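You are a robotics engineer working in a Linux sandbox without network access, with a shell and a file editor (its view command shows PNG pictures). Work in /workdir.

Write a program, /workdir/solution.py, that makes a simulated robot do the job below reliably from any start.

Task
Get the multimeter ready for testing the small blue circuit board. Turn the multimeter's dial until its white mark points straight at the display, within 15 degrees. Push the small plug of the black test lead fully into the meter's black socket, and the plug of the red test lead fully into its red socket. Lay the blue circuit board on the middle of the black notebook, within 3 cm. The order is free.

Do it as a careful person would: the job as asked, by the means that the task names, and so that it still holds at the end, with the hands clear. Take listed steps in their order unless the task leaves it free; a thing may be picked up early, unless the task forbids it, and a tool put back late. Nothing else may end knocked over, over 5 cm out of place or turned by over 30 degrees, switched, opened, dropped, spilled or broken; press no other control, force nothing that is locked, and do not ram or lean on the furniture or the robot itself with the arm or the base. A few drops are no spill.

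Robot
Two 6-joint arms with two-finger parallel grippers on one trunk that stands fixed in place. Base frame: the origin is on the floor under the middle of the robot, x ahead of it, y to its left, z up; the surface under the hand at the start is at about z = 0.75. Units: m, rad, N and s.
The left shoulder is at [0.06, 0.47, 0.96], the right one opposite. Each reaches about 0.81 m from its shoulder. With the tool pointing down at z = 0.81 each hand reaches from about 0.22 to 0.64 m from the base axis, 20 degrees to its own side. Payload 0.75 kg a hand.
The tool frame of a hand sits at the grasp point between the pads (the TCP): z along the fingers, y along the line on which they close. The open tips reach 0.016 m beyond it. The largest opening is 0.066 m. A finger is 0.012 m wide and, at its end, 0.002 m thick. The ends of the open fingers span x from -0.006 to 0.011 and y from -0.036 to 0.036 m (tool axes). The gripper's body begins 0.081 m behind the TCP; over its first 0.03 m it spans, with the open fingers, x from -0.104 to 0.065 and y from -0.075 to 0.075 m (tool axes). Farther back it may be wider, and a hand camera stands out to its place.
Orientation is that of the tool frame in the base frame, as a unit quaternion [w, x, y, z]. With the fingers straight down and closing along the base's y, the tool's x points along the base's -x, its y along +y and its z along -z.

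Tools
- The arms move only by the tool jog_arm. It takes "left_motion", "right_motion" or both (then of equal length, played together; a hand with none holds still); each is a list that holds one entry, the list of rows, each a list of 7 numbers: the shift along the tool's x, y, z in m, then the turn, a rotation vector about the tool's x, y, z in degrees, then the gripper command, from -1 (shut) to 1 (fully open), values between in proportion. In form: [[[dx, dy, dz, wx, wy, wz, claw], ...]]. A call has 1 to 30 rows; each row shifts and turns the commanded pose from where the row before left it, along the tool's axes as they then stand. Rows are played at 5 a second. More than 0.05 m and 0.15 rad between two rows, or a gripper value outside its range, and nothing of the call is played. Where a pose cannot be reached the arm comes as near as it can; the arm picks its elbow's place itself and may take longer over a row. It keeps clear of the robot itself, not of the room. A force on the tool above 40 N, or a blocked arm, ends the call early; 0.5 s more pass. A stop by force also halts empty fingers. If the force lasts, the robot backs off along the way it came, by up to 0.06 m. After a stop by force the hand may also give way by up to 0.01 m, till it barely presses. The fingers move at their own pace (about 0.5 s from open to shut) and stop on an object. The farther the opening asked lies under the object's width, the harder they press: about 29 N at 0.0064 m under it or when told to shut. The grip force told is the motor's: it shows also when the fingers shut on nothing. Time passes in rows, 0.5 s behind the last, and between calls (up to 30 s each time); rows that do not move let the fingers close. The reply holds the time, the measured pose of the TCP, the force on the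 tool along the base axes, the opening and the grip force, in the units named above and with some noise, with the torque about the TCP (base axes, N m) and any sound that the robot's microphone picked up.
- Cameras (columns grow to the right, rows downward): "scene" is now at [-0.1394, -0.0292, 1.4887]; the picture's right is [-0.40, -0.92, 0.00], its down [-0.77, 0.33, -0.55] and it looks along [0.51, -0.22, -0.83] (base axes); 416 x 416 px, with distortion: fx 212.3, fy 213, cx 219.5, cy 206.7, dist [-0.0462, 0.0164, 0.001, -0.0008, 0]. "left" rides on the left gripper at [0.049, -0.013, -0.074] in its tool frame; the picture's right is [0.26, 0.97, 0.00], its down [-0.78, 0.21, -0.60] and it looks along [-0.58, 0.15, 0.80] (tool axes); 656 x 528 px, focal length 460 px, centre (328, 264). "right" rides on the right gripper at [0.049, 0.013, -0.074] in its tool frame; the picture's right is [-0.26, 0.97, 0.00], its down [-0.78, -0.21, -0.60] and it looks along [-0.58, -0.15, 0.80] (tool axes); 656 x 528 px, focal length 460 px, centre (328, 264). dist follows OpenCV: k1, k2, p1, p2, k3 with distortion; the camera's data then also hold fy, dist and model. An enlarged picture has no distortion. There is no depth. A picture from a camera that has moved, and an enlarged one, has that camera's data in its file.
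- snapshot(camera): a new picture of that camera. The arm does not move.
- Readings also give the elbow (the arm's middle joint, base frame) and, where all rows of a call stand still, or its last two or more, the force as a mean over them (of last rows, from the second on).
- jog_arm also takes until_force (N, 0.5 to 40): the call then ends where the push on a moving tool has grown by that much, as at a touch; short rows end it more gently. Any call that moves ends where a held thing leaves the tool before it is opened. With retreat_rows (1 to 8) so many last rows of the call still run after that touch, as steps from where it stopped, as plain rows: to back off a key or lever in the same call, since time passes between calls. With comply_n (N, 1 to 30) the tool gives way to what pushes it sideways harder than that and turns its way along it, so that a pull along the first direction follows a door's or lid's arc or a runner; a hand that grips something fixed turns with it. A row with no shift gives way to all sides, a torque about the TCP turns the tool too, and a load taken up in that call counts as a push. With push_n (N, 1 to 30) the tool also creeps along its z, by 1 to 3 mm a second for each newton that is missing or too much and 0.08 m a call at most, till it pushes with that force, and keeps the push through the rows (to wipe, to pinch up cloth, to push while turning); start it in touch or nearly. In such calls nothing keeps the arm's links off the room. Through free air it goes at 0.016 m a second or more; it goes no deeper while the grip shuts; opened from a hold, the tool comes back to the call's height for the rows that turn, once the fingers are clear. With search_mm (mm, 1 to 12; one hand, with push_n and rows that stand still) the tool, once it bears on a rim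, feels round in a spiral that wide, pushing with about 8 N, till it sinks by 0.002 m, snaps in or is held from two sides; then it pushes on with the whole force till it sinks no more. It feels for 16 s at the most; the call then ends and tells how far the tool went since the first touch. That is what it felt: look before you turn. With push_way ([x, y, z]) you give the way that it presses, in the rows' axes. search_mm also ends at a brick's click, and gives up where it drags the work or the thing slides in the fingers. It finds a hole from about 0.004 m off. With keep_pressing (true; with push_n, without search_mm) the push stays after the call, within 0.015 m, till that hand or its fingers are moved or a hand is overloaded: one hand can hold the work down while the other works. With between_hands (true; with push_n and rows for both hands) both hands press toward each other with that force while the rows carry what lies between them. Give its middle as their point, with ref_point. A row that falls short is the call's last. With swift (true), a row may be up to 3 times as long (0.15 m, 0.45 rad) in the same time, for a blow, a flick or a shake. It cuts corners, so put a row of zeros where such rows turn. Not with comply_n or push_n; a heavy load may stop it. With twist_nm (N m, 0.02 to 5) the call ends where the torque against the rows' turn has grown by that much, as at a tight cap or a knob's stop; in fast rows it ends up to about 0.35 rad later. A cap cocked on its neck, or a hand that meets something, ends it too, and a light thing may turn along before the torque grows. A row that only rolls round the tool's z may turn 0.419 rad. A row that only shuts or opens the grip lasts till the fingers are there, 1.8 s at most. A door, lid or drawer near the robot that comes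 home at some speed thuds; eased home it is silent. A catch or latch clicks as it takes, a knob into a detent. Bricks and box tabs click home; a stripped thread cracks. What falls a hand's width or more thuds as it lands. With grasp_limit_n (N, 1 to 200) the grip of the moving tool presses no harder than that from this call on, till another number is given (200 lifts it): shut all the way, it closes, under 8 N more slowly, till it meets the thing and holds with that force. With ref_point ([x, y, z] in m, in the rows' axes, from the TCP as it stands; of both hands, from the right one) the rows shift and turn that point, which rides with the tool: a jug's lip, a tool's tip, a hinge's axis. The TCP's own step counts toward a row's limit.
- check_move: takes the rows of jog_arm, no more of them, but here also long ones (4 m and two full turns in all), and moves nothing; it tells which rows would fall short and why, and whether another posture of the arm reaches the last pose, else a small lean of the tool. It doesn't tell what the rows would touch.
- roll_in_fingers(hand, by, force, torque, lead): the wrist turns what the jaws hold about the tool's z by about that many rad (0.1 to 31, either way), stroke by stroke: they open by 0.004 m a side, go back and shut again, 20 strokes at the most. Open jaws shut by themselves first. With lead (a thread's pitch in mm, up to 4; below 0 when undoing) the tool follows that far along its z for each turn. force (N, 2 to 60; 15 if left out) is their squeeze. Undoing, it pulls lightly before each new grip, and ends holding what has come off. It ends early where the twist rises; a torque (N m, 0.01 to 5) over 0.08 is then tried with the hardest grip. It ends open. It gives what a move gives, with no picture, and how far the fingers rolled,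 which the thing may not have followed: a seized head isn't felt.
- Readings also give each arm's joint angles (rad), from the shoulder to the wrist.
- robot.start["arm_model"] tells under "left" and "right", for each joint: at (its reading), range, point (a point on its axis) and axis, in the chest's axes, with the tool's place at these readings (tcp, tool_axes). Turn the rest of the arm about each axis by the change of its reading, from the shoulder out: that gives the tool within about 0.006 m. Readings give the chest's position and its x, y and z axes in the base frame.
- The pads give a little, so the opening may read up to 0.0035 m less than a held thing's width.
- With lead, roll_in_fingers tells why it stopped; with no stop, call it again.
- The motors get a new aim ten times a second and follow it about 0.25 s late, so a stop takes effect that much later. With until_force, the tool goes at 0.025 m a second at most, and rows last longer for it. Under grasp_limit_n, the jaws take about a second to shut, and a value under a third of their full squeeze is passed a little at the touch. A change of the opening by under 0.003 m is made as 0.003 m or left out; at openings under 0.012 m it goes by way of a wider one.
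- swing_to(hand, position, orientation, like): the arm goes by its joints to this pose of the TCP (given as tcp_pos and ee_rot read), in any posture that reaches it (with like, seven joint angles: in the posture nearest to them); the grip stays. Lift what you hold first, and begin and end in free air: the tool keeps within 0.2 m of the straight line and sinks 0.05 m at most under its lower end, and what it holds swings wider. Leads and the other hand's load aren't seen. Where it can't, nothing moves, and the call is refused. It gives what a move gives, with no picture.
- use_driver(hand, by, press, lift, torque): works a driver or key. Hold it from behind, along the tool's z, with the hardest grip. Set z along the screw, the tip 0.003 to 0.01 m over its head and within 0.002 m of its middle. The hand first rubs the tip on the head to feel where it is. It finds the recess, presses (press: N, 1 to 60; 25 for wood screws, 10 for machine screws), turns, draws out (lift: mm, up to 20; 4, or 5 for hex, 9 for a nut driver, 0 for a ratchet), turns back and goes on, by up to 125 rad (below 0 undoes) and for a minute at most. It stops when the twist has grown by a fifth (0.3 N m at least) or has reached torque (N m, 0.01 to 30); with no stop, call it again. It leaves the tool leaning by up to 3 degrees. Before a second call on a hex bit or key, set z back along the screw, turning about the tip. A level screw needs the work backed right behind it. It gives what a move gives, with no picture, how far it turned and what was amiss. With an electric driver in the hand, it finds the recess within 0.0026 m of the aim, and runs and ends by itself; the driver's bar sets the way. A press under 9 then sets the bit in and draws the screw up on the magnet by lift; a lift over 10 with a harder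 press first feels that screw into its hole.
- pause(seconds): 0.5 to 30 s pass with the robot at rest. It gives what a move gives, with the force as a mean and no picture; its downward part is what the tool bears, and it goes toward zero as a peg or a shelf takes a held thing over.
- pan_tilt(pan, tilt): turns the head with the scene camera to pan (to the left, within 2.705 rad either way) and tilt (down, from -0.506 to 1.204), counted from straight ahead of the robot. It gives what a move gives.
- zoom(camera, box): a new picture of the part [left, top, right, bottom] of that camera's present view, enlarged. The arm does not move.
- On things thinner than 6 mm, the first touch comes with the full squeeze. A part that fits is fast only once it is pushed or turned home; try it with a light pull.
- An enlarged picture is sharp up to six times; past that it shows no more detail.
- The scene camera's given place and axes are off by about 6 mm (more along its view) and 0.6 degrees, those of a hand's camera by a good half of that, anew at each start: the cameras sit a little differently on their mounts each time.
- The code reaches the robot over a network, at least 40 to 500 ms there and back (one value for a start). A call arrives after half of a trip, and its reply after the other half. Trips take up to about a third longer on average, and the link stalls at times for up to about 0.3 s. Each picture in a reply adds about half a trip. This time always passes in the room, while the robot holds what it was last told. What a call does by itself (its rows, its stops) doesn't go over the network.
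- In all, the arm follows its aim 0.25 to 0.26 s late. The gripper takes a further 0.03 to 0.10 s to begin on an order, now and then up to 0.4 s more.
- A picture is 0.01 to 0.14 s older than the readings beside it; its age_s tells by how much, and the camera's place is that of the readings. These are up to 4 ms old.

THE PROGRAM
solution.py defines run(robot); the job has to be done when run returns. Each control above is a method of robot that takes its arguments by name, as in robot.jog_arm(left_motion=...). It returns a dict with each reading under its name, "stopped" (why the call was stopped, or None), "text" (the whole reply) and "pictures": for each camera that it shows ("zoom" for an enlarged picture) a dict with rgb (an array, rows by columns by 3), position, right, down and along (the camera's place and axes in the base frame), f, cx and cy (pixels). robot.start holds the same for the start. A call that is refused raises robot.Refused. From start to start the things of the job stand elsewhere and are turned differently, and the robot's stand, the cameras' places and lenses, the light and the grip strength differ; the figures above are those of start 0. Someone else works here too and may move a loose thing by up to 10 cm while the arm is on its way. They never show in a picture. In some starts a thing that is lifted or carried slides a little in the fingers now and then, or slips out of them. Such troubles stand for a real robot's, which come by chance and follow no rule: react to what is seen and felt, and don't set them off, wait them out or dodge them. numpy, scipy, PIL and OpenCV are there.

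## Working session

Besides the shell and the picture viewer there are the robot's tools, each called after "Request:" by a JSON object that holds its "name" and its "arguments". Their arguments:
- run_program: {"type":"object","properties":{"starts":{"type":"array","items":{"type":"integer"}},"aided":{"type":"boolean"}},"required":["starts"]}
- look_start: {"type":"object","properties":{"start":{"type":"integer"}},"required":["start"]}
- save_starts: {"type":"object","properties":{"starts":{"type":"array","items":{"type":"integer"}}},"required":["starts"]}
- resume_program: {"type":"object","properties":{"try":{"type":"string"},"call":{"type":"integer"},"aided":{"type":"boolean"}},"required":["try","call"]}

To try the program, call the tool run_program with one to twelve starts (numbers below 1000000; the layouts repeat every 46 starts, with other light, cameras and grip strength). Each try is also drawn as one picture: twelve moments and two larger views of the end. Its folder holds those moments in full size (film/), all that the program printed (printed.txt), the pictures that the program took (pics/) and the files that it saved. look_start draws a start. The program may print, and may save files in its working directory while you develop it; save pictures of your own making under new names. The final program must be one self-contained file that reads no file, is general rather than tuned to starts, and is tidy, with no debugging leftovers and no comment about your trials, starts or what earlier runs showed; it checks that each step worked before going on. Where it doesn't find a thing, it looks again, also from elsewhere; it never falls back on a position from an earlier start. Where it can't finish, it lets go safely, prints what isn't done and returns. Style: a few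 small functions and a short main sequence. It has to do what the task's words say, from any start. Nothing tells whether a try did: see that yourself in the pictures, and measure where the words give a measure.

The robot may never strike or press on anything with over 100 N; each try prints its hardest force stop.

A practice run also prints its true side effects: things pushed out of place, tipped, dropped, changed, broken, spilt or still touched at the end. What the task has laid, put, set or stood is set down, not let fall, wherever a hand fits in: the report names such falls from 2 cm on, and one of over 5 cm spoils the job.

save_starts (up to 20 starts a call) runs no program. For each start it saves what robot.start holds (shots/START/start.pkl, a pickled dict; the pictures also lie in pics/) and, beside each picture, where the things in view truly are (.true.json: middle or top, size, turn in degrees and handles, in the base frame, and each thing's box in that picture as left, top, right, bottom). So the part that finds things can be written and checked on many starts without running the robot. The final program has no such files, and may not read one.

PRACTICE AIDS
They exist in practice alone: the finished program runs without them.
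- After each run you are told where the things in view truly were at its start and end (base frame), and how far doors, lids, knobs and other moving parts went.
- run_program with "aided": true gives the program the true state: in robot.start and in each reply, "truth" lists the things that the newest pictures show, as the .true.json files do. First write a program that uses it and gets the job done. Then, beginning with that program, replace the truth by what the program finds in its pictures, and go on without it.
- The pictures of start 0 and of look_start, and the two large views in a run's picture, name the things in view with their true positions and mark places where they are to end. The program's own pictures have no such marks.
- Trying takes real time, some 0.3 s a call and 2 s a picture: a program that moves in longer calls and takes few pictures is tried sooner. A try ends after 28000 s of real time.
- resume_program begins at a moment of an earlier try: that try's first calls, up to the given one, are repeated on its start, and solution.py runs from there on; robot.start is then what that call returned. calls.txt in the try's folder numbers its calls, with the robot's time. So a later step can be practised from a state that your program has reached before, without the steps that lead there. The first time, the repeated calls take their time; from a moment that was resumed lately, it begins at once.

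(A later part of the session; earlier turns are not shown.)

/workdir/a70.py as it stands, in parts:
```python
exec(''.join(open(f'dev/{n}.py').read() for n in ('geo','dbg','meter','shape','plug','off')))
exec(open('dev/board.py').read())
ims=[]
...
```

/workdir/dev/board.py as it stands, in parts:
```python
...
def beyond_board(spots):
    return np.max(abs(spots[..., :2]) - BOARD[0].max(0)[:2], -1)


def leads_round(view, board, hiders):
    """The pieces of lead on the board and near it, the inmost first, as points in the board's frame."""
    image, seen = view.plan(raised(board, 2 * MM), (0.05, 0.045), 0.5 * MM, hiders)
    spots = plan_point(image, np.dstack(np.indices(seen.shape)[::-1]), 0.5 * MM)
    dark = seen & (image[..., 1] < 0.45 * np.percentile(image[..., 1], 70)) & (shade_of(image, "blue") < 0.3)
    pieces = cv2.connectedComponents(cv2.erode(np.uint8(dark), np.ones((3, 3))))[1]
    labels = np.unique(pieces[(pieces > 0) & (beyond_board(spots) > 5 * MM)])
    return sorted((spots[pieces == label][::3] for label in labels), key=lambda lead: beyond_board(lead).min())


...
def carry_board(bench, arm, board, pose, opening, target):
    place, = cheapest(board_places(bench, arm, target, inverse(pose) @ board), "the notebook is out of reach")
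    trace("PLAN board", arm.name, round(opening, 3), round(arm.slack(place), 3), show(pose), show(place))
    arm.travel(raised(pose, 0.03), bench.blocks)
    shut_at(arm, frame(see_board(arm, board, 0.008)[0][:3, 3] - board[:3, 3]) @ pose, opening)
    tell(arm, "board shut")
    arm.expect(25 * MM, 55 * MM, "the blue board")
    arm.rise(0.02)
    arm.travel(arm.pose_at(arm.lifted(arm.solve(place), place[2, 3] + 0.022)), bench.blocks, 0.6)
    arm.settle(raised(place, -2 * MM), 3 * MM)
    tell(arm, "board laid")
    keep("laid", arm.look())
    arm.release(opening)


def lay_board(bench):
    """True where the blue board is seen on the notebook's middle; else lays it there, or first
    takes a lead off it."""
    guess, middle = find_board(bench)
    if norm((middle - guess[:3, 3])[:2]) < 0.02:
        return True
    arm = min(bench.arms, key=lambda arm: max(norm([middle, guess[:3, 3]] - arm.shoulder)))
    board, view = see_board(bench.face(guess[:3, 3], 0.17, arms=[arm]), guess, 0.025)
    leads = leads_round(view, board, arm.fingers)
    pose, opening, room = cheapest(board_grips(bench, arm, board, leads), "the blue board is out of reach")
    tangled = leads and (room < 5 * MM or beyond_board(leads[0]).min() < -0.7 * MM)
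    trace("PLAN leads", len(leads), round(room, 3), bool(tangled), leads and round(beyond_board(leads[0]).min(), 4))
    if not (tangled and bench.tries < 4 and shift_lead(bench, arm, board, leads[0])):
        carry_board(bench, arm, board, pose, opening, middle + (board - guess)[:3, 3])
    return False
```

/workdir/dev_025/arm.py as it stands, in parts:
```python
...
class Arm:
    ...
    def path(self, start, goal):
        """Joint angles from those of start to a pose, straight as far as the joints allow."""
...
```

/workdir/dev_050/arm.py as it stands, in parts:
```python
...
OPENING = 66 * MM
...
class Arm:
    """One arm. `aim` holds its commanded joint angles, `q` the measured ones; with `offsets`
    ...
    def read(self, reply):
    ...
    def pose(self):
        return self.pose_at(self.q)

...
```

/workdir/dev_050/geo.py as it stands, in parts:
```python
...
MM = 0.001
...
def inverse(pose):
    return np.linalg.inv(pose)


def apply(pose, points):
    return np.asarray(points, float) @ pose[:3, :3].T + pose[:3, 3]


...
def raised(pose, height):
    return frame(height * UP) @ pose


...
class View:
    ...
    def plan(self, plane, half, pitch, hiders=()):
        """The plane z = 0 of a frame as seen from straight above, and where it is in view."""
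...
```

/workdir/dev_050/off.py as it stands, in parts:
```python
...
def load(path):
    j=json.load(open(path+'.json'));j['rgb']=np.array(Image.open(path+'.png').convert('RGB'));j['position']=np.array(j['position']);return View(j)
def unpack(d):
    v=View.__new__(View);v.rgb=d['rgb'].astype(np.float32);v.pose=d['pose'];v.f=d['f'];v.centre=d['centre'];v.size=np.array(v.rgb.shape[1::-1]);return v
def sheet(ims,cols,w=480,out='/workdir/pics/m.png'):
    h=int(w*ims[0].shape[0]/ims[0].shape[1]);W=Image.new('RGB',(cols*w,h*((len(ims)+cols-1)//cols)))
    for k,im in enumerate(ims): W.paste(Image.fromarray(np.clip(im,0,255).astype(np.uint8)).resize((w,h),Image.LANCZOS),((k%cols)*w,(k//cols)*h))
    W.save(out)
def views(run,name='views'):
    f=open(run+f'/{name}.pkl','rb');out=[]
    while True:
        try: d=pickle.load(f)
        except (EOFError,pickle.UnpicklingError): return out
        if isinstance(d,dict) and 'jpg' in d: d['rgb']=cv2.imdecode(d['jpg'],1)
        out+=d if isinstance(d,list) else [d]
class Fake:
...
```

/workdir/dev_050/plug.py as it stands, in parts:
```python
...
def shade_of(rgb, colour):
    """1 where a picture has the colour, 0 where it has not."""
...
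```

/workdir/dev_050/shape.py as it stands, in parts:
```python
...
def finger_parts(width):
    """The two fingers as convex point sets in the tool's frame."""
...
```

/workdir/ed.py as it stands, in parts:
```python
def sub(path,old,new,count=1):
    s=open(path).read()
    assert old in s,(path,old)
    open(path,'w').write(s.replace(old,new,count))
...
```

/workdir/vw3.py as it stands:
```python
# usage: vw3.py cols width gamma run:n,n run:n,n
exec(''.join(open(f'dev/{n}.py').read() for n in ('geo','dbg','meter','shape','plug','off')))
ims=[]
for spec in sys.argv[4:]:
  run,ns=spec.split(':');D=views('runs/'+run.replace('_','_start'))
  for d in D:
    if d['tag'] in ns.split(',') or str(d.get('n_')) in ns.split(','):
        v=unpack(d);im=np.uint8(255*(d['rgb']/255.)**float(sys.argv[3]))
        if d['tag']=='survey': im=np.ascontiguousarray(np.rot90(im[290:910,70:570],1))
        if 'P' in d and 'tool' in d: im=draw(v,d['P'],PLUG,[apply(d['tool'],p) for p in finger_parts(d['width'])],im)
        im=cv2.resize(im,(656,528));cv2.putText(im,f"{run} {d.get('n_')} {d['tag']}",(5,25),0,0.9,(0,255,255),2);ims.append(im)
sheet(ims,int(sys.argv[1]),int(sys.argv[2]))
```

View /workdir/pics/m.png

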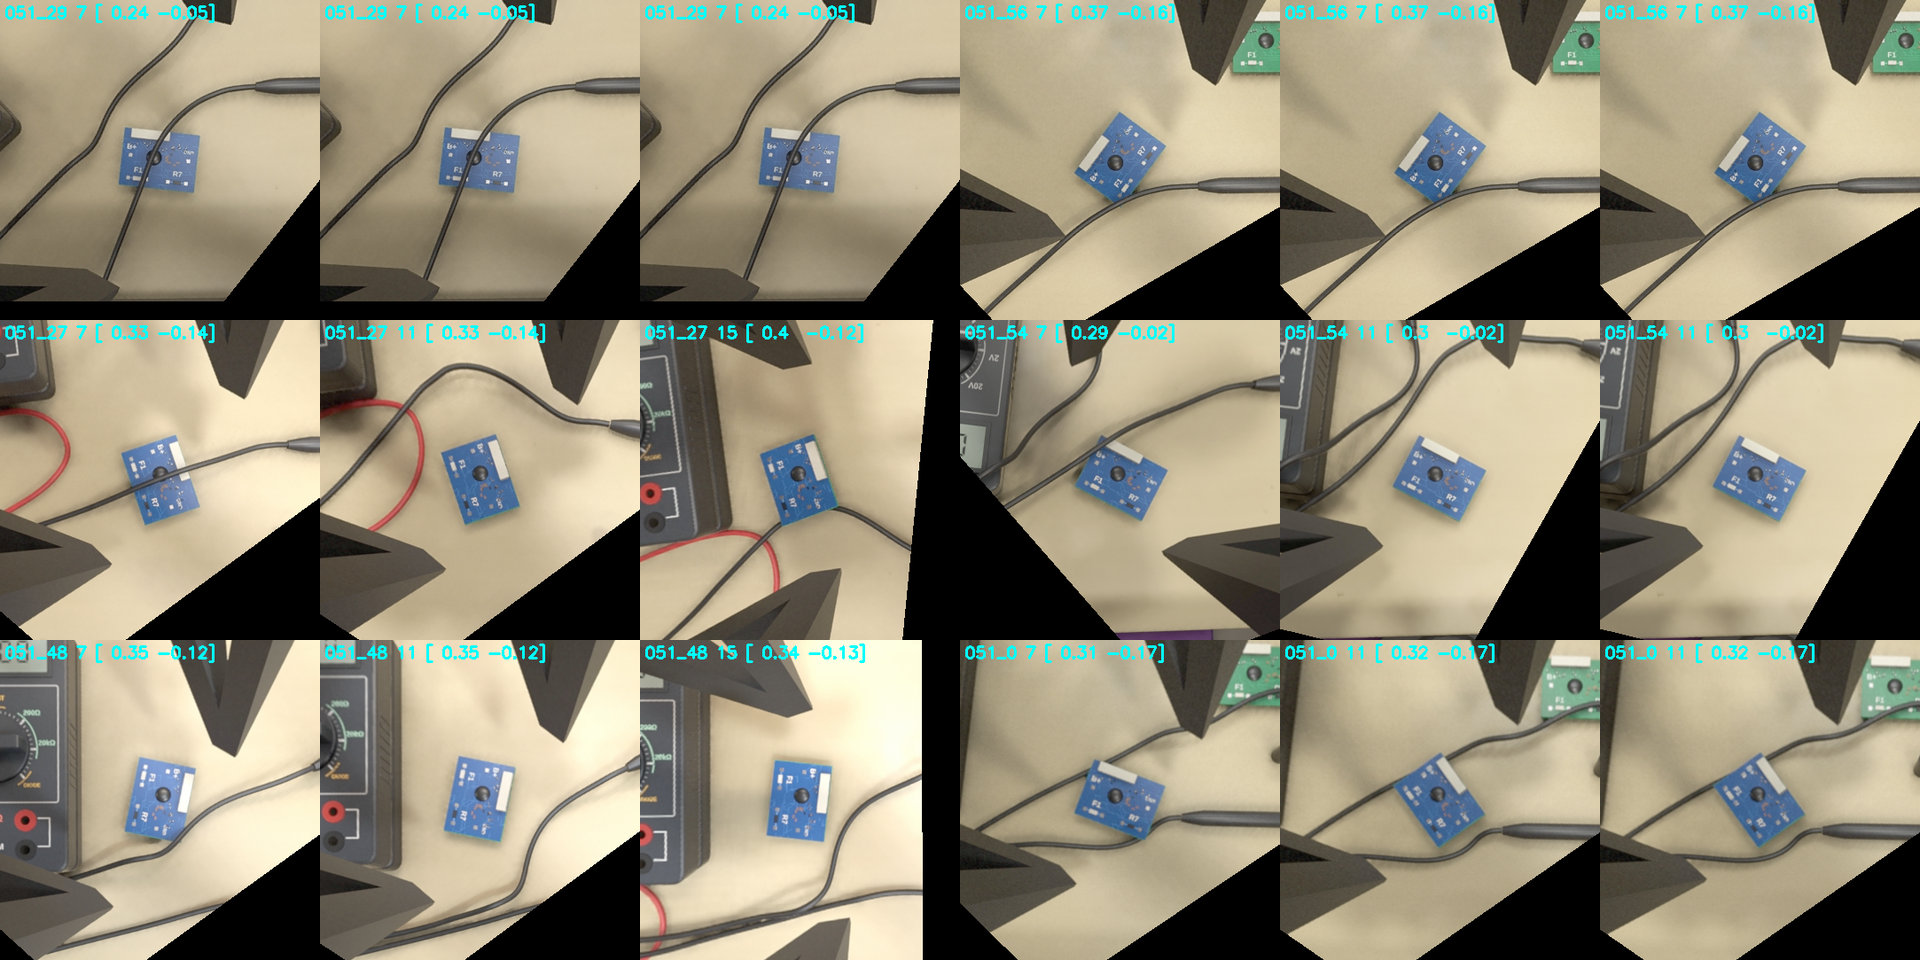

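```bash
cd /workdir && cat > a71.py <<'E'
exec(''.join(open(f'dev/{n}.py').read() for n in ('geo','dbg','meter','shape','plug','held','arm','off')))
exec(open('dev/board.py').read())
import os
if not os.path.exists('boards.pkl'):
    B=[]
    for f in sorted(glob.glob('runs/04[1-9]*/log.txt')+glob.glob('runs/05*/log.txt')):
        log=open(f).read().split('\n')
        ns=[int(log[i-1].split()[1]) for i,l in enumerate(log) if l.startswith('PLAN leads')]
        arms=[l for l in log if l.startswith('PLAN board')]
        if not ns: continue
        D={d['n_']:d for d in views(os.path.dirname(f))}
        d=D[ns[0]];d['name']=f[5:-8].replace('start','');d['arm']='left' if arms and 'left' in arms[0] else 'right';d.pop('jpg');B.append(d)
    pickle.dump(B,open('boards.pkl','wb'))
B=pickle.load(open('boards.pkl','rb'))
seen_=set();ims=[]
lens={n:Arm(Fake(),n).lens.pose for n in('left','right')}
for d in B[::-1]:
    st=int(d['name'].split('_')[1])
    if st in seen_: continue
    seen_.add(st)
    v=unpack(d);board=d['P'];tool=v.pose@inverse(lens[d['arm']]);hid=[apply(tool,p) for p in finger_parts(OPENING)]
    L=leads_round(v,board,hid)
    if not L or beyond_board(L[0]).min()>0.008: continue
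    im,seen=v.plan(raised(board,2*MM),(0.05,0.045),0.5*MM,hid)
    im=np.uint8(255*(im/255.)**0.6*(0.5+0.5*seen[...,None]))
    for k,l in enumerate(L):
        px=np.int32(np.round(l[:,:2]*[1,-1]/(0.5*MM)+[100,90]));im[px[:,1],px[:,0]]=[(0,255,0),(255,0,255),(255,255,0),(0,255,255)][min(k,3)]
    im=cv2.resize(im,None,fx=1.5,fy=1.5);cv2.putText(im,f"{d['name']} {len(L)} {beyond_board(L[0]).min()*1e3:.1f}",(5,20),0,0.7,(255,0,0),2);ims.append(im)
print(len(seen_),len(ims));sheet(ims,6,300)
E
python3 a71.py
```

```text
26 10
```

View /workdir/pics/m.png

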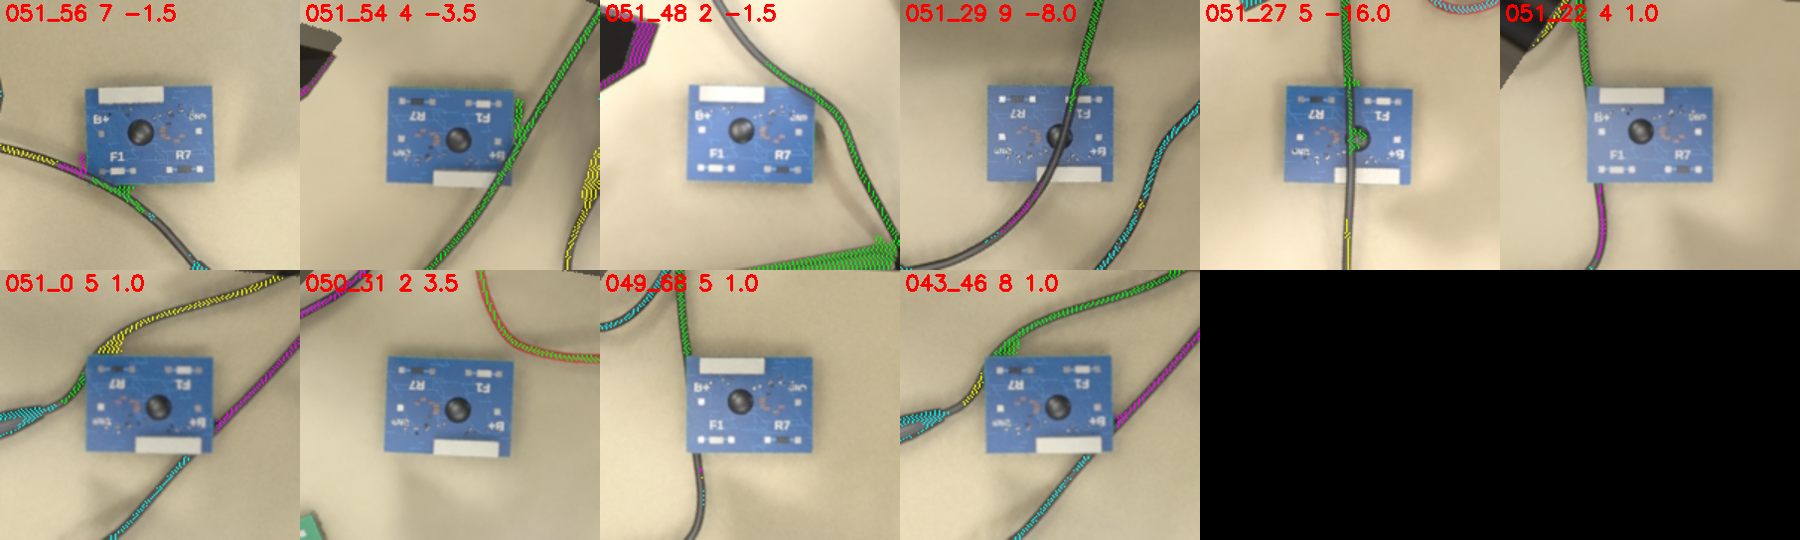

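```bash
cd /workdir && python3 - <<'E'
from ed import *
sub('dev/board.py','''    dark = seen & (image[..., 1] < 0.45 * np.percentile(image[..., 1], 70)) & (shade_of(image, "blue") < 0.3)
''','''    tint = np.log(image + 10) - np.median(np.log(image + 10), (0, 1))
    dark = seen & (tint[..., 1] < -0.25) & ((np.ptp(tint, axis=-1) > 0.14) | (tint[..., 1] < -1))
    dark &= shade_of(image, "blue") < 0.3
''')
E
python3 a71.py
```

```text
26 10
```

View /workdir/pics/m.png

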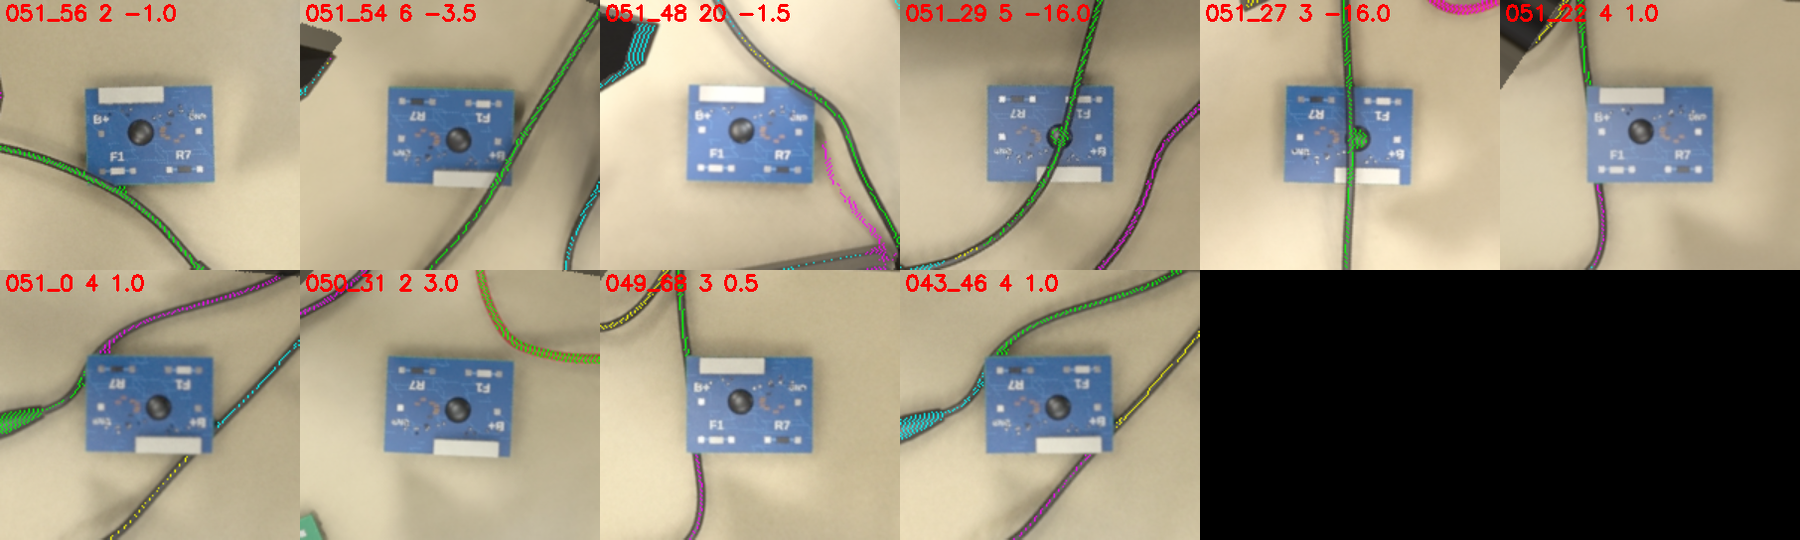

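```bash
cd /workdir && python3 - <<'E'
from ed import *
sub('dev/board.py','''    tint = np.log(image + 10) - np.median(np.log(image + 10), (0, 1))
    dark = seen & (tint[..., 1] < -0.25) & ((np.ptp(tint, axis=-1) > 0.14) | (tint[..., 1] < -1))
    dark &= shade_of(image, "blue") < 0.3
''','''    red, green, blue = np.moveaxis(np.log(image + 10) - np.median(np.log(image + 10), (0, 1)), -1, 0)
    dark = seen & (green < np.clip(4 * (blue - red) - 0.8, -0.9, -0.25)) & (shade_of(image, "blue") < 0.3)
''')
E
python3 a71.py
```

```text
26 10
```

View /workdir/pics/m.png

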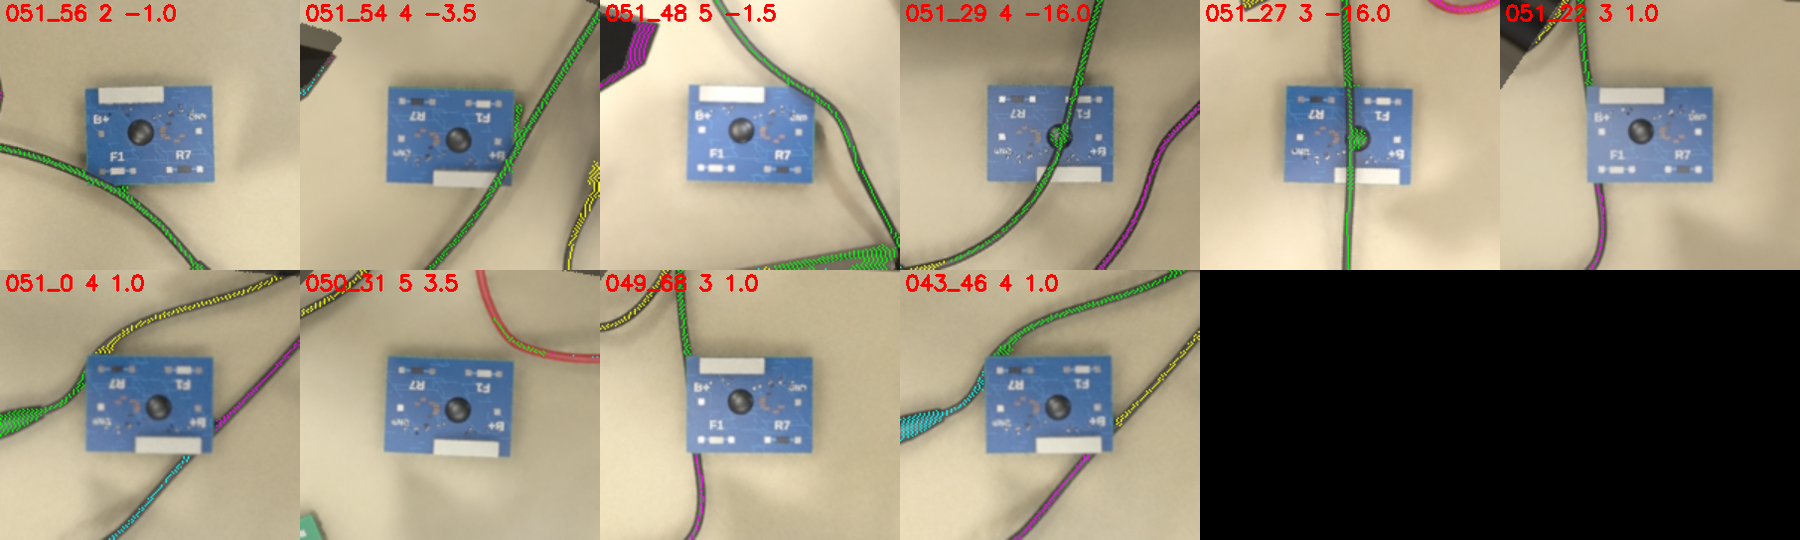

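```bash
cd /workdir && python3 - <<'E'
from ed import *
sub('dev/board.py','''    dark = seen & (green < np.clip(4 * (blue - red) - 0.8, -0.9, -0.25)) & (shade_of(image, "blue") < 0.3)
    pieces = cv2.connectedComponents(cv2.erode(np.uint8(dark), np.ones((3, 3))))[1]
''','''    black = (green < np.clip(4 * (blue - red) - 0.8, -0.9, -0.25)) & (shade_of(image, "blue") < 0.3)
    mask = np.uint8(seen & (black | (shade_of(image, "red") > 0.5)))
    pieces = cv2.connectedComponents(cv2.erode(mask, np.ones((3, 3))))[1]
''')
E
python3 a71.py; grep -nE "PLAN|TROUBLE|SWING|BUG|STOP|see plug red|plug shut|keep.*plug|glide|nudge" runs/050_start32/log.txt | awk '/PLAN red/{f=1} f' | cut -c1-200 | head -60; cat tr.py
```

```text
26 10
104:PLAN red 0.63 left flip 0 tilt -10 swing -30
106:see plug red 1.31 [255.6  61.6 750.2] yaw -14.1 z [ 0.002 -0.011  1.   ] 1
107:keep 23 plug
108:   glide [ 1.  -0.6  1.9] [-0.1  8.8  8.3  9.2 -3.6 -9.1]
109:   nudge [-1.   0.6 -1.9] [-0.3 -0.6 -0.6] [-1.1  8.5  6.9  8.3  0.9 -5.7]
110:see plug red 1.49 [255.4  61.7 750.5] yaw -14.0 z [ 0.    -0.013  1.   ] 1
111:keep 24 plug
112:   glide [-0.7 -0.  -0. ] [ 0.3  7.5 12.3  5.5 -5.1 -5.1]
113:plug shut None [260.   59.9 772.1] yaw 166.1 z [-0.177  0.044 -0.983] [ 2.8 -5.4  7.4] [0.33, 0.09, -0.06] 0.0077 33.1 []
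121:   glide [ 0.5 -0.2 -0.2] [ -5.1 -34.6  14.8   3.5  -5.7 -11.7]
122:   glide [ 0.9 -0.3  0. ] [-2.6  4.9 14.9  1.8 -4.6 -5.3]
128:STOPOVER [270.  20. 750.] yaw 30.0 z [0. 0. 1.]
130:   glide [-1.1  0.2  0.9] [ -1.6   8.5   2.3   7.1  -0.3 -10.8]
131:   glide [-0.2  1.3 -0.8] [-3.3  6.3  6.   6.5 -6.1 -5.2]
134:   glide [ 1.  -0.1 -0.8] [ -2.7 -33.3   3.8   7.3  -0.9  -5.8]
137:see plug red 1.57 [267.7  24.1 753.9] yaw 36.4 z [-0.459  0.415  0.785] -37
138:keep 32 plug
139:PLAN red 0.31 left flip 180 tilt 12 swing -30
141:see plug red 1.8 [268.3  24.8 753.3] yaw 35.5 z [-0.452  0.414  0.79 ] -37
142:keep 33 plug
143:   glide [-0.1 -0.4  0.1] [ 1.3  6.5 13.5 10.1 -4.4 -4.2]
144:see plug red 2.14 [268.1  25.3 753.1] yaw 35.6 z [-0.452  0.409  0.793] -37
145:keep 34 plug
146:   glide [-1.3  0.2 -2. ] [ -0.5   4.6   9.8   9.1 -10.5  -7.5]
147:   nudge [ 1.3 -0.2  2. ] [-0.1 -2.2  0.6] [ -3.  -32.9  11.   10.1  -4.1 -13.9]
148:   nudge [ 0.1  2.2 -0.6] [0.5 0.  1.2] [ -2.8 -31.4  10.6  12.1  -3.8 -12.2]
149:plug shut None [265.   25.2 781.7] yaw 34.8 z [-0.025 -0.03  -0.999] [ 4.  -7.9 -1.6] [0.18, -0.03, 0.0] 0.0 25.3 []
150:TROUBLE the plug is not in the fingers 
151:   glide [ 0.  -0.1  0.9] [ -3.4 -30.7   5.7  10.7  -3.1  -8.7]
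156:see plug red 1.49 [267.5  21.9 753. ] yaw 35.4 z [-0.439  0.383  0.813] -35
157:keep 36 plug
158:PLAN red 0.29 left flip 180 tilt 12 swing -30
160:see plug red 1.81 [267.8  24.7 753.1] yaw 34.9 z [-0.428  0.396  0.812] -35
161:keep 37 plug
162:   glide [ 1.2 -0.9  0.3] [ -2.2   5.7  19.   11.6 -12.5  -8.3]
163:   nudge [-1.2  0.9 -0.3] [ 0.4 -0.1 -1. ] [-1.5  4.6 15.8 11.2 -4.8 -5.5]
164:see plug red 2.13 [267.9  25.2 753. ] yaw 35.1 z [-0.425  0.392  0.816] -34
165:keep 38 plug
166:   glide [ 0.2 -1.2  0. ] [  0.2   8.   10.4  11.2  -3.3 -13. ]
167:plug shut None [264.5  24.4 779.4] yaw 35.2 z [-0.046 -0.047 -0.998] [-0.1  2.9 10.5] [0.3, 0.06, -0.06] 0.0 26.0 []
168:TROUBLE the plug is not in the fingers 
169:   glide [ 0.2  1.  -1.4] [ -3.1 -34.6  10.5  13.9  -4.3 -15.7]
174:see plug red 1.45 [267.4  21.2 752.8] yaw 35.6 z [-0.448  0.395  0.802] -36
175:keep 40 plug
176:PLAN red 0.28 left flip 180 tilt 12 swing -30
178:see plug red 1.82 [268.3  23.5 753. ] yaw 34.9 z [-0.431  0.401  0.809] -35
179:keep 41 plug
180:   glide [0.8 1.3 0.1] [-2.7  9.8 11.6 13.7 -4.9 -8.1]
181:   nudge [-0.8 -1.3 -0.1] [-0.6  0.9 -0.9] [-1.3  7.6 11.4  8.9 -7.8 -6.3]
182:see plug red 2.13 [268.6  23.9 752.8] yaw 35.0 z [-0.43   0.396  0.811] -35
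183:keep 42 plug
184:   glide [-1.5  2.2 -4. ] [ -0.9   4.4   6.1  12.  -10.3 -15.2]
185:   nudge [ 1.5 -2.2  4. ] [-0.1 -0.9 -0.3] [ -0.9 -34.7   8.1   9.4  -8.7  -8.7]
186:plug shut None [265.6  21.4 781.9] yaw 34.8 z [-0.034 -0.052 -0.998] [ 2.5 -3.6 -2.6] [0.32, 0.21, -0.05] 0.0 26.2 []
187:TROUBLE the plug is not in the fingers 
188:   glide [ 0.3 -0.5 -0.3] [ -4.9 -33.5   6.2  12.3  -2.7 -14. ]
193:see plug red 1.53 [266.9  20.6 753.8] yaw 31.9 z [-0.37   0.374  0.851] -31
194:keep 44 plug
195:PLAN red 0.27 left flip 180 tilt 12 swing -30
197:see plug red 1.79 [267.9  23.2 753.1] yaw 31.4 z [-0.368  0.379  0.849] -31
# prints the true plug poses whenever they change
import sys
exec(''.join(open(f'dev/{n}.py').read() for n in ('geo','dbg','meter','shape','plug','held','off')))
S=set()
lo,hi=(int(sys.argv[2]),int(sys.argv[3])) if len(sys.argv)>2 else (0,999)
for d in views('runs/'+sys.argv[1].replace('_','_start')):
    for t in d['truth'] or []:
        if 'plug' in t['name'] and (tuple(t['centre']),t['yaw'],t['tilt']) not in S:
            S.add((tuple(t['centre']),t['yaw'],t['tilt']))
            if lo<=d['n_']<=hi: print(d['n_'],d['tag'],t['centre'],t['yaw'],t['tilt'])
```

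```bash
cd /workdir && sed -n '113,136p;197,225p' runs/050_start32/log.txt | cut -c1-200; python3 tr.py 050_32 20 60; python3 vw3.py 4 480 0.7 050_32:24,25,26,28,30,31,32,34,38,42,46,47
```

```text
plug shut None [260.   59.9 772.1] yaw 166.1 z [-0.177  0.044 -0.983] [ 2.8 -5.4  7.4] [0.33, 0.09, -0.06] 0.0077 33.1 []
see held 0.56 [ 0.7 -0.1 -0.4  1.5 -0.6  2.4] 0.0077
keep 25 held
  travel left 0.81 [365.9  50.5 826.7] yaw 42.6 z [ 0.14   0.128 -0.982]
see held 0.48 [  1.1   0.6  -4.2   0.1   0.6 -13.3] 0.0077
keep 26 held
sight 31 [373.4  37.7 775.8] yaw 163.9 z [0.005 0.011 1.   ]
keep 27 sight
   glide [ 0.5 -0.2 -0.2] [ -5.1 -34.6  14.8   3.5  -5.7 -11.7]
   glide [ 0.9 -0.3  0. ] [-2.6  4.9 14.9  1.8 -4.6 -5.3]
see held 0.54 [-0.2 -0.3 -2.2 -2.7  5.2  4.1] 0.0077
keep 28 held
glimpse 26 26 [-0.4 -0.4  0.4 -0.2  0.1 -0. ]
keep 29 sight
  over [-0.8 -2.7  8.1 -0.3  4.8 -0.2]
STOPOVER [270.  20. 750.] yaw 30.0 z [0. 0. 1.]
  travel left 0.84 [270.8  20.2 798.6] yaw -150.0 z [-0.079 -0.046 -0.996]
   glide [-1.1  0.2  0.9] [ -1.6   8.5   2.3   7.1  -0.3 -10.8]
   glide [-0.2  1.3 -0.8] [-3.3  6.3  6.   6.5 -6.1 -5.2]
plug stood None [270.7  21.3 776.9] yaw -150.2 z [-0.083 -0.04  -0.996] [-2.8  5.5  5.5] [0.37, 0.2, -0.03] 0.0077 33.0 []
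keep 30 stood
   glide [ 1.  -0.1 -0.8] [ -2.7 -33.3   3.8   7.3  -0.9  -5.8]
keep 31 stood
  travel left 0.81 [268.5  29.  815.2] yaw 59.7 z [-0.037  0.079 -0.996]
see plug red 1.79 [267.9  23.2 753.1] yaw 31.4 z [-0.368  0.379  0.849] -31
keep 45 plug
   glide [-1.1  3.6 -3.2] [ -3.7   2.9  13.5   9.9  -8.1 -10.7]
   nudge [ 1.1 -3.6  3.2] [0.2 0.  1. ] [ -3.7 -32.2  12.3  11.   -7.8  -5.2]
see plug red 2.06 [268.3  23.3 752.7] yaw 31.6 z [-0.368  0.377  0.85 ] -31
keep 46 plug
   glide [ 0.  -0.   0.2] [ -0.3   6.6   3.   12.4  -6.2 -12.8]
plug shut None [264.7  24.5 774.9] yaw 31.7 z [-0.06  -0.043 -0.997] [-1.6  3.   5.8] [0.32, 0.18, 0.03] 0.0086 32.8 []
see held 1.1 [ 0.  -0.1 -1.8 -2.2  0.9 -2.7] 0.0076
keep 47 held
  travel left 0.81 [373.8  74.3 829.4] yaw -140.0 z [ 0.146  0.123 -0.982]
see held 1.34 [ 0.1  0.1  0.  -2.  -0.1 -4.4] 0.0076
keep 48 held
sight 31 [375.8  35.4 775.6] yaw 163.9 z [-0.008 -0.004  1.   ]
keep 49 sight
   glide [-2.4  1.2 -1.6] [-2.   5.5  1.3  3.1 -6.2 -3.9]
   glide [0.5 0.4 1.5] [ -4.4   5.7  16.5   4.5 -14.1  -8.7]
see held 1.24 [-0.1 -0.  -0.2 -1.9 -0.2 -4.7] 0.0076
keep 50 held
glimpse 21 28 [ 0.2  0.1 -0.4  0.   0.1 -0. ]
keep 51 sight
  over [-2.   0.4 12.1 -0.1 -0.   0.3]
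   nudge [-1.6 -1.1 -6.1] [ 0.1 -0.9  0.5] [-2.8  7.6 12.7  3.5 -9.2 -6.4]
see held 1.21 [ 0.2  0.3  0.6 -1.5  0.8 -4.8] 0.0076
keep 52 held
glimpse 15 21 [ 0.2 -0.1  0.   0.1  0.1 -0.1]
keep 53 sight
  over [-0.3  0.7  7.1 -0.3  0.3  0.5]
   nudge [-0.6  0.3 -3.6] [-0.1 -0.9 -0.4] [-3.2  7.3 11.3  5.7 -6.2 -6.7]
25 held [0.436, -0.147, 0.757] 24.0 9
25 held [0.255, 0.065, 0.781] 164.0 1
26 held [0.435, -0.147, 0.757] 22.0 12
26 held [0.359, 0.048, 0.82] 42.0 0
28 held [0.362, 0.072, 0.799] 43.0 1
29 sight [0.362, 0.073, 0.798] 43.0 1
30 stood [0.269, 0.024, 0.763] -152.0 5
31 stood [0.265, 0.03, 0.76] -146.0 37
36 plug [0.266, 0.029, 0.76] -146.0 35
40 plug [0.266, 0.028, 0.76] -146.0 35
44 plug [0.266, 0.027, 0.759] -150.0 31
47 held [0.263, 0.033, 0.78] -154.0 7
48 held [0.364, 0.072, 0.818] 34.0 2
50 held [0.365, 0.071, 0.796] 39.0 2
51 sight [0.365, 0.071, 0.795] 39.0 2
52 held [0.364, 0.07, 0.79] 39.0 2
54 touch [0.363, 0.071, 0.785] 39.0 1
56 held [0.362, 0.073, 0.785] 40.0 0
58 sight [0.425, -0.137, 0.757] 11.0 8
58 sight [0.362, 0.073, 0.784] 40.0 0
```

View /workdir/pics/m.png

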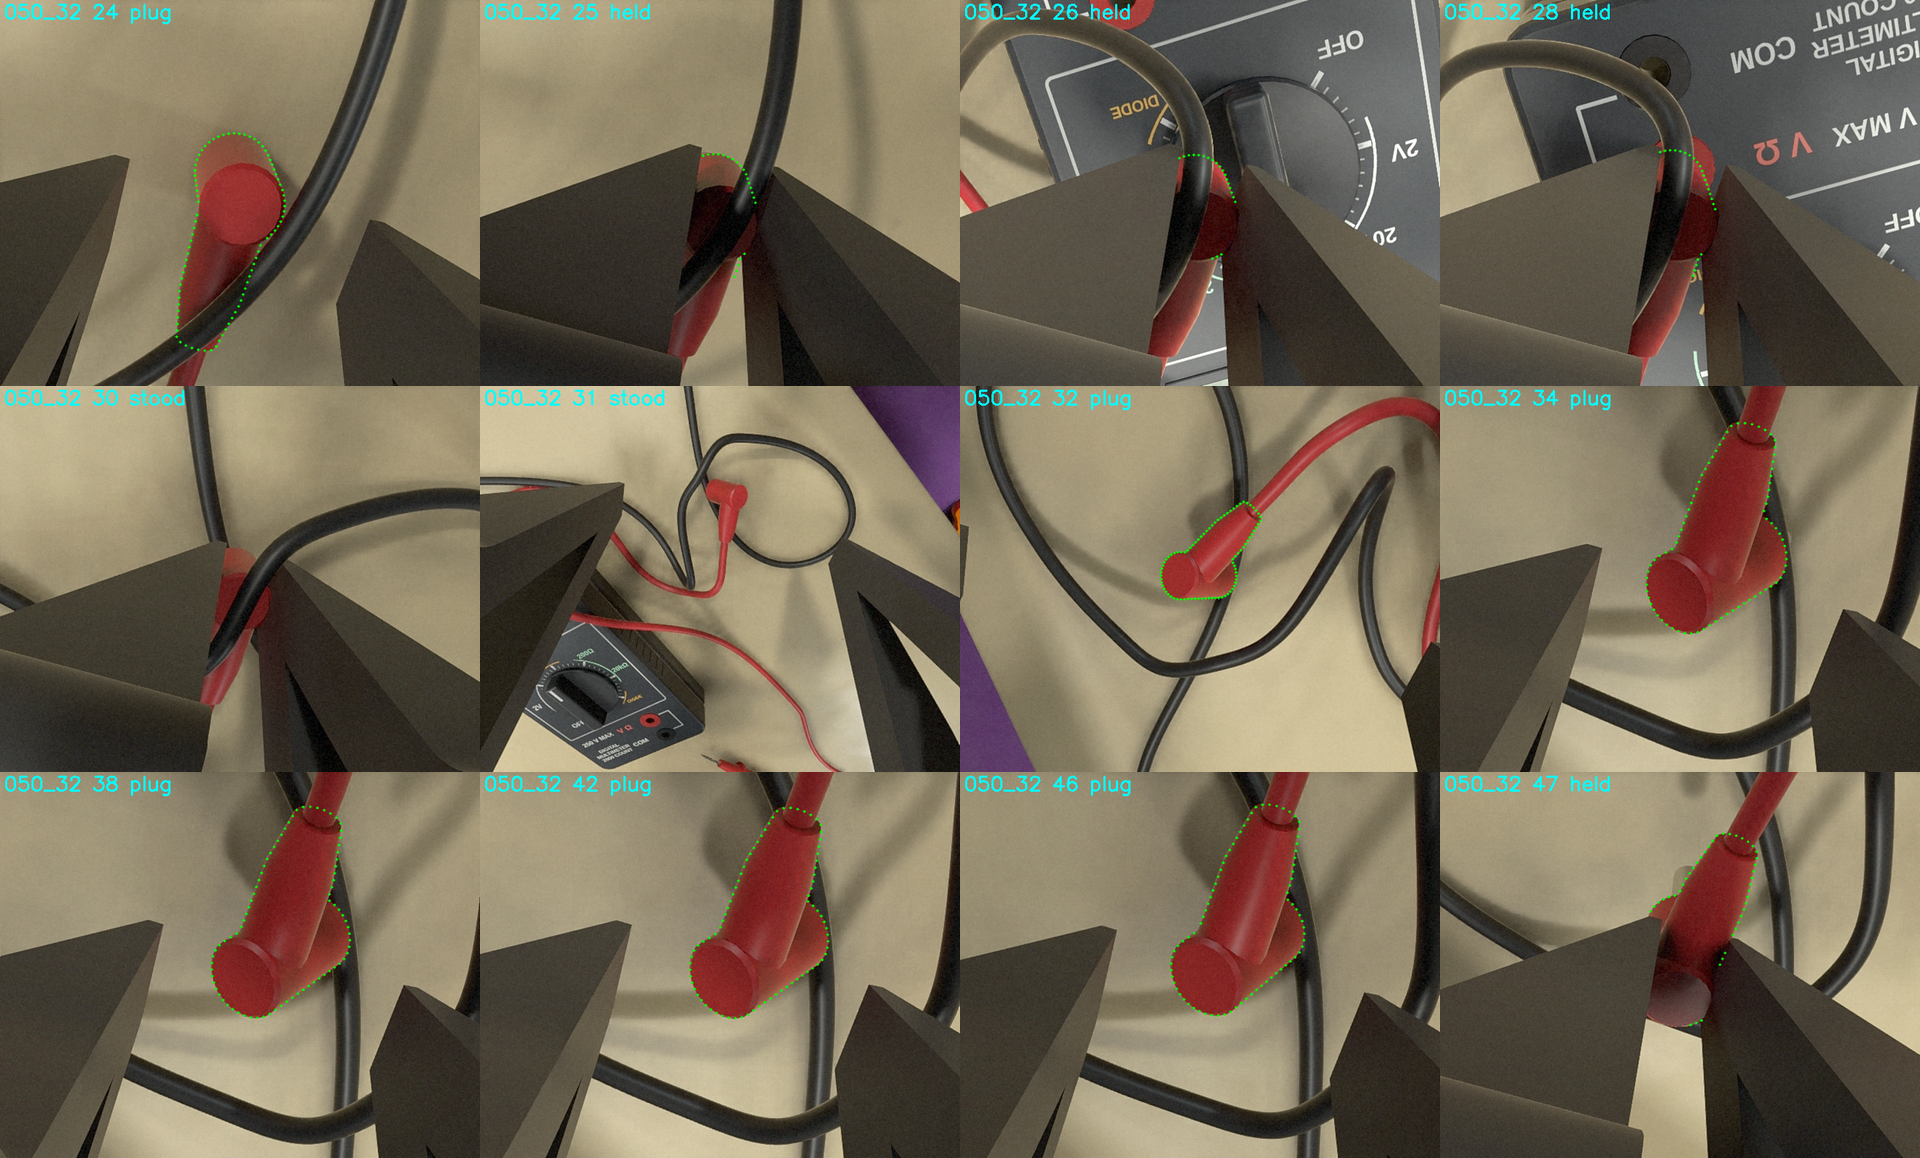

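```bash
cd /workdir && python3 - <<'E'
import glob,re
for f in sorted(glob.glob('runs/04[1-9]*/log.txt')+glob.glob('runs/05*/log.txt')):
    L=open(f).read().split('\n');last=None;plan=''
    for i,l in enumerate(L):
        if l.startswith('see plug'): last=l
        if l.startswith(('PLAN red','PLAN black')): plan=' '.join(l.split()[3:])
        if l.startswith('plug shut') and last:
            roll=int(last.split()[-1])
            if abs(roll)>12:
                z=float(re.findall(r'\[(.*?)\]',last)[0].split()[2]);tz=float(re.findall(r'\[(.*?)\]',l)[0].split()[2])
                print(f[5:-8],plan,'roll',roll,'z',z,'tool-plug',round(tz-z,1),'w',l.split()[-3] if l.endswith('[]') else l[-60:],'|',L[i+1][:60])
E
```

```text
041_start17 right flip 180 tilt -10 swing 0 roll -27 z 753.6 tool-plug 21.4 w 0.0082 | STOP right [1.6 4.2 0.5] 0.245 stopped in row 7 (right hand)
041_start17 right flip 338 tilt 0 swing LYING roll -61 z 754.8 tool-plug 14.6 w 0.006 | keep 64 lying
041_start17 left flip 328 tilt 0 swing LYING roll -71 z 762.5 tool-plug 9.5 w 0.0019 | keep 122 lying
041_start6 left flip 0 tilt 12 swing 15 roll -17 z 751.1 tool-plug 24.1 w 0.0078 | see held 1.66 [ 0.6 -2.3 -1.  -8.9 -6.3 -0.3] 0.0077
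042_start17 right flip 0 tilt 32 swing -90 roll -19 z 752.5 tool-plug 23.1 w 0.0086 | see held 0.55 [ 0.8  0.3 -0.8 -1.6 -1.2  3.8] 0.0077
043_start54 left flip 180 tilt 12 swing 0 roll 17 z 778.8 tool-plug 22.8 w 0.0078 | see held 1.41 [-1.6  1.2 -0.9  4.2  3.4 -0.7] 0.0077
043_start56 left flip 180 tilt 32 swing 90 roll 31 z 771.9 tool-plug 21.0 w 0.0 | TROUBLE the plug is not in the fingers
043_start71 left flip 0 tilt 12 swing 30 roll -17 z 751.8 tool-plug 22.9 w 0.0079 | see held 1.57 [-1.6 -1.6 -0.9 -5.1  0.8  1.3] 0.0076
044_start54 left flip 180 tilt 12 swing 0 roll 46 z 781.4 tool-plug 20.2 w 0.0084 | see held 1.17 [  0.2   0.1  -2.5  -0.1 -14.3  -3. ] 0.0073
044_start68 right flip 192 tilt 0 swing LYING roll -90 z 755.3 tool-plug 8.0 w 0.0059 | TROUBLE there is no room for a plug
044_start68 right flip 348 tilt 0 swing LYING roll -89 z 754.2 tool-plug 12.0 w 0.0059 | TROUBLE there is no room for a plug
044_start68 right flip 348 tilt 0 swing LYING roll -93 z 753.7 tool-plug 9.9 w 0.0059 | TROUBLE there is no room for a plug
044_start68 right flip 348 tilt 0 swing LYING roll -94 z 752.9 tool-plug 11.7 w 0.0059 | TROUBLE there is no room for a plug
049_start54 left flip 12 tilt 0 swing LYING roll 90 z 781.8 tool-plug 15.9 w 0.0011 | TROUBLE the plug is not in the fingers 
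049_start54 left flip 12 tilt 0 swing LYING roll 90 z 781.8 tool-plug 10.4 w 0.007 | STOPOVER [390. 140. 790.] yaw -60.0 z [-0.268 -0.155  0.951]
049_start56 left flip 0 tilt 32 swing 90 roll 26 z 751.5 tool-plug 22.7 w 0.0 | TROUBLE the plug is not in the fingers 
049_start56 right flip 180 tilt 22 swing 45 roll -14 z 777.7 tool-plug 23.8 w 0.0054 | TROUBLE the plug is not in the fingers 
049_start56 right flip 180 tilt 32 swing 30 roll -13 z 777.4 tool-plug 16.8 w 0.002 | TROUBLE the plug is not in the fingers 
049_start68 left flip 180 tilt 12 swing -15 roll -30 z 749.6 tool-plug 22.0 w 0.0078 | see held 0.63 [-0.  -1.2 -7.2  0.9  2.2  8.4] 0.0078
049_start68 left flip 22 tilt 0 swing LYING roll 56 z 754.7 tool-plug 14.3 w 0.0078 | TROUBLE there is no room for a plug 
049_start68 left flip 12 tilt 0 swing LYING roll 76 z 755.1 tool-plug 13.5 w 0.0059 | STOPOVER [290. -80. 790.] yaw -30.0 z [-0.155 -0.268  0.951]
049_start68 left flip 0 tilt 2 swing 0 roll -22 z 752.8 tool-plug 22.2 w 0.0076 | see held 1.46 [-0.2 -0.9 -1.9 -3.3 -0.3 -0.7] 0.0076
050_start29 right flip 12 tilt 0 swing LYING roll 89 z 754.5 tool-plug 18.5 w 0.0 | TROUBLE the plug is not in the fingers 
050_start29 right flip 12 tilt 0 swing LYING roll 89 z 754.1 tool-plug 18.4 w 0.0 | TROUBLE the plug is not in the fingers 
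050_start29 right flip 12 tilt 0 swing LYING roll 89 z 754.1 tool-plug 16.9 w 0.0 | TROUBLE the plug is not in the fingers 
050_start29 right flip 12 tilt 0 swing LYING roll 89 z 754.1 tool-plug 10.0 w 0.0059 | STOPOVER [450. -80. 790.] yaw 90.0 z [ 0.309 -0.     0.951]
050_start29 right flip 12 tilt 0 swing LYING roll 69 z 754.5 tool-plug 18.3 w 0.0059 | STOPOVER [ 350. -200.  790.] yaw 30.0 z [ 0.155 -0.268  0.95
050_start29 right flip 12 tilt 0 swing LYING roll 90 z 755.6 tool-plug 12.2 w 0.0059 | STOPOVER [ 350. -240.  790.] yaw 0.0 z [ 0.    -0.309  0.951
050_start32 left flip 180 tilt 12 swing -30 roll -37 z 753.1 tool-plug 28.6 w 0.0 | TROUBLE the plug is not in the fingers 
050_start32 left flip 180 tilt 12 swing -30 roll -34 z 753.0 tool-plug 26.4 w 0.0 | TROUBLE the plug is not in the fingers 
050_start32 left flip 180 tilt 12 swing -30 roll -35 z 752.8 tool-plug 29.1 w 0.0 | TROUBLE the plug is not in the fingers 
050_start32 left flip 180 tilt 12 swing -30 roll -31 z 752.7 tool-plug 22.2 w 0.0086 | see held 1.1 [ 0.  -0.1 -1.8 -2.2  0.9 -2.7] 0.0076
```

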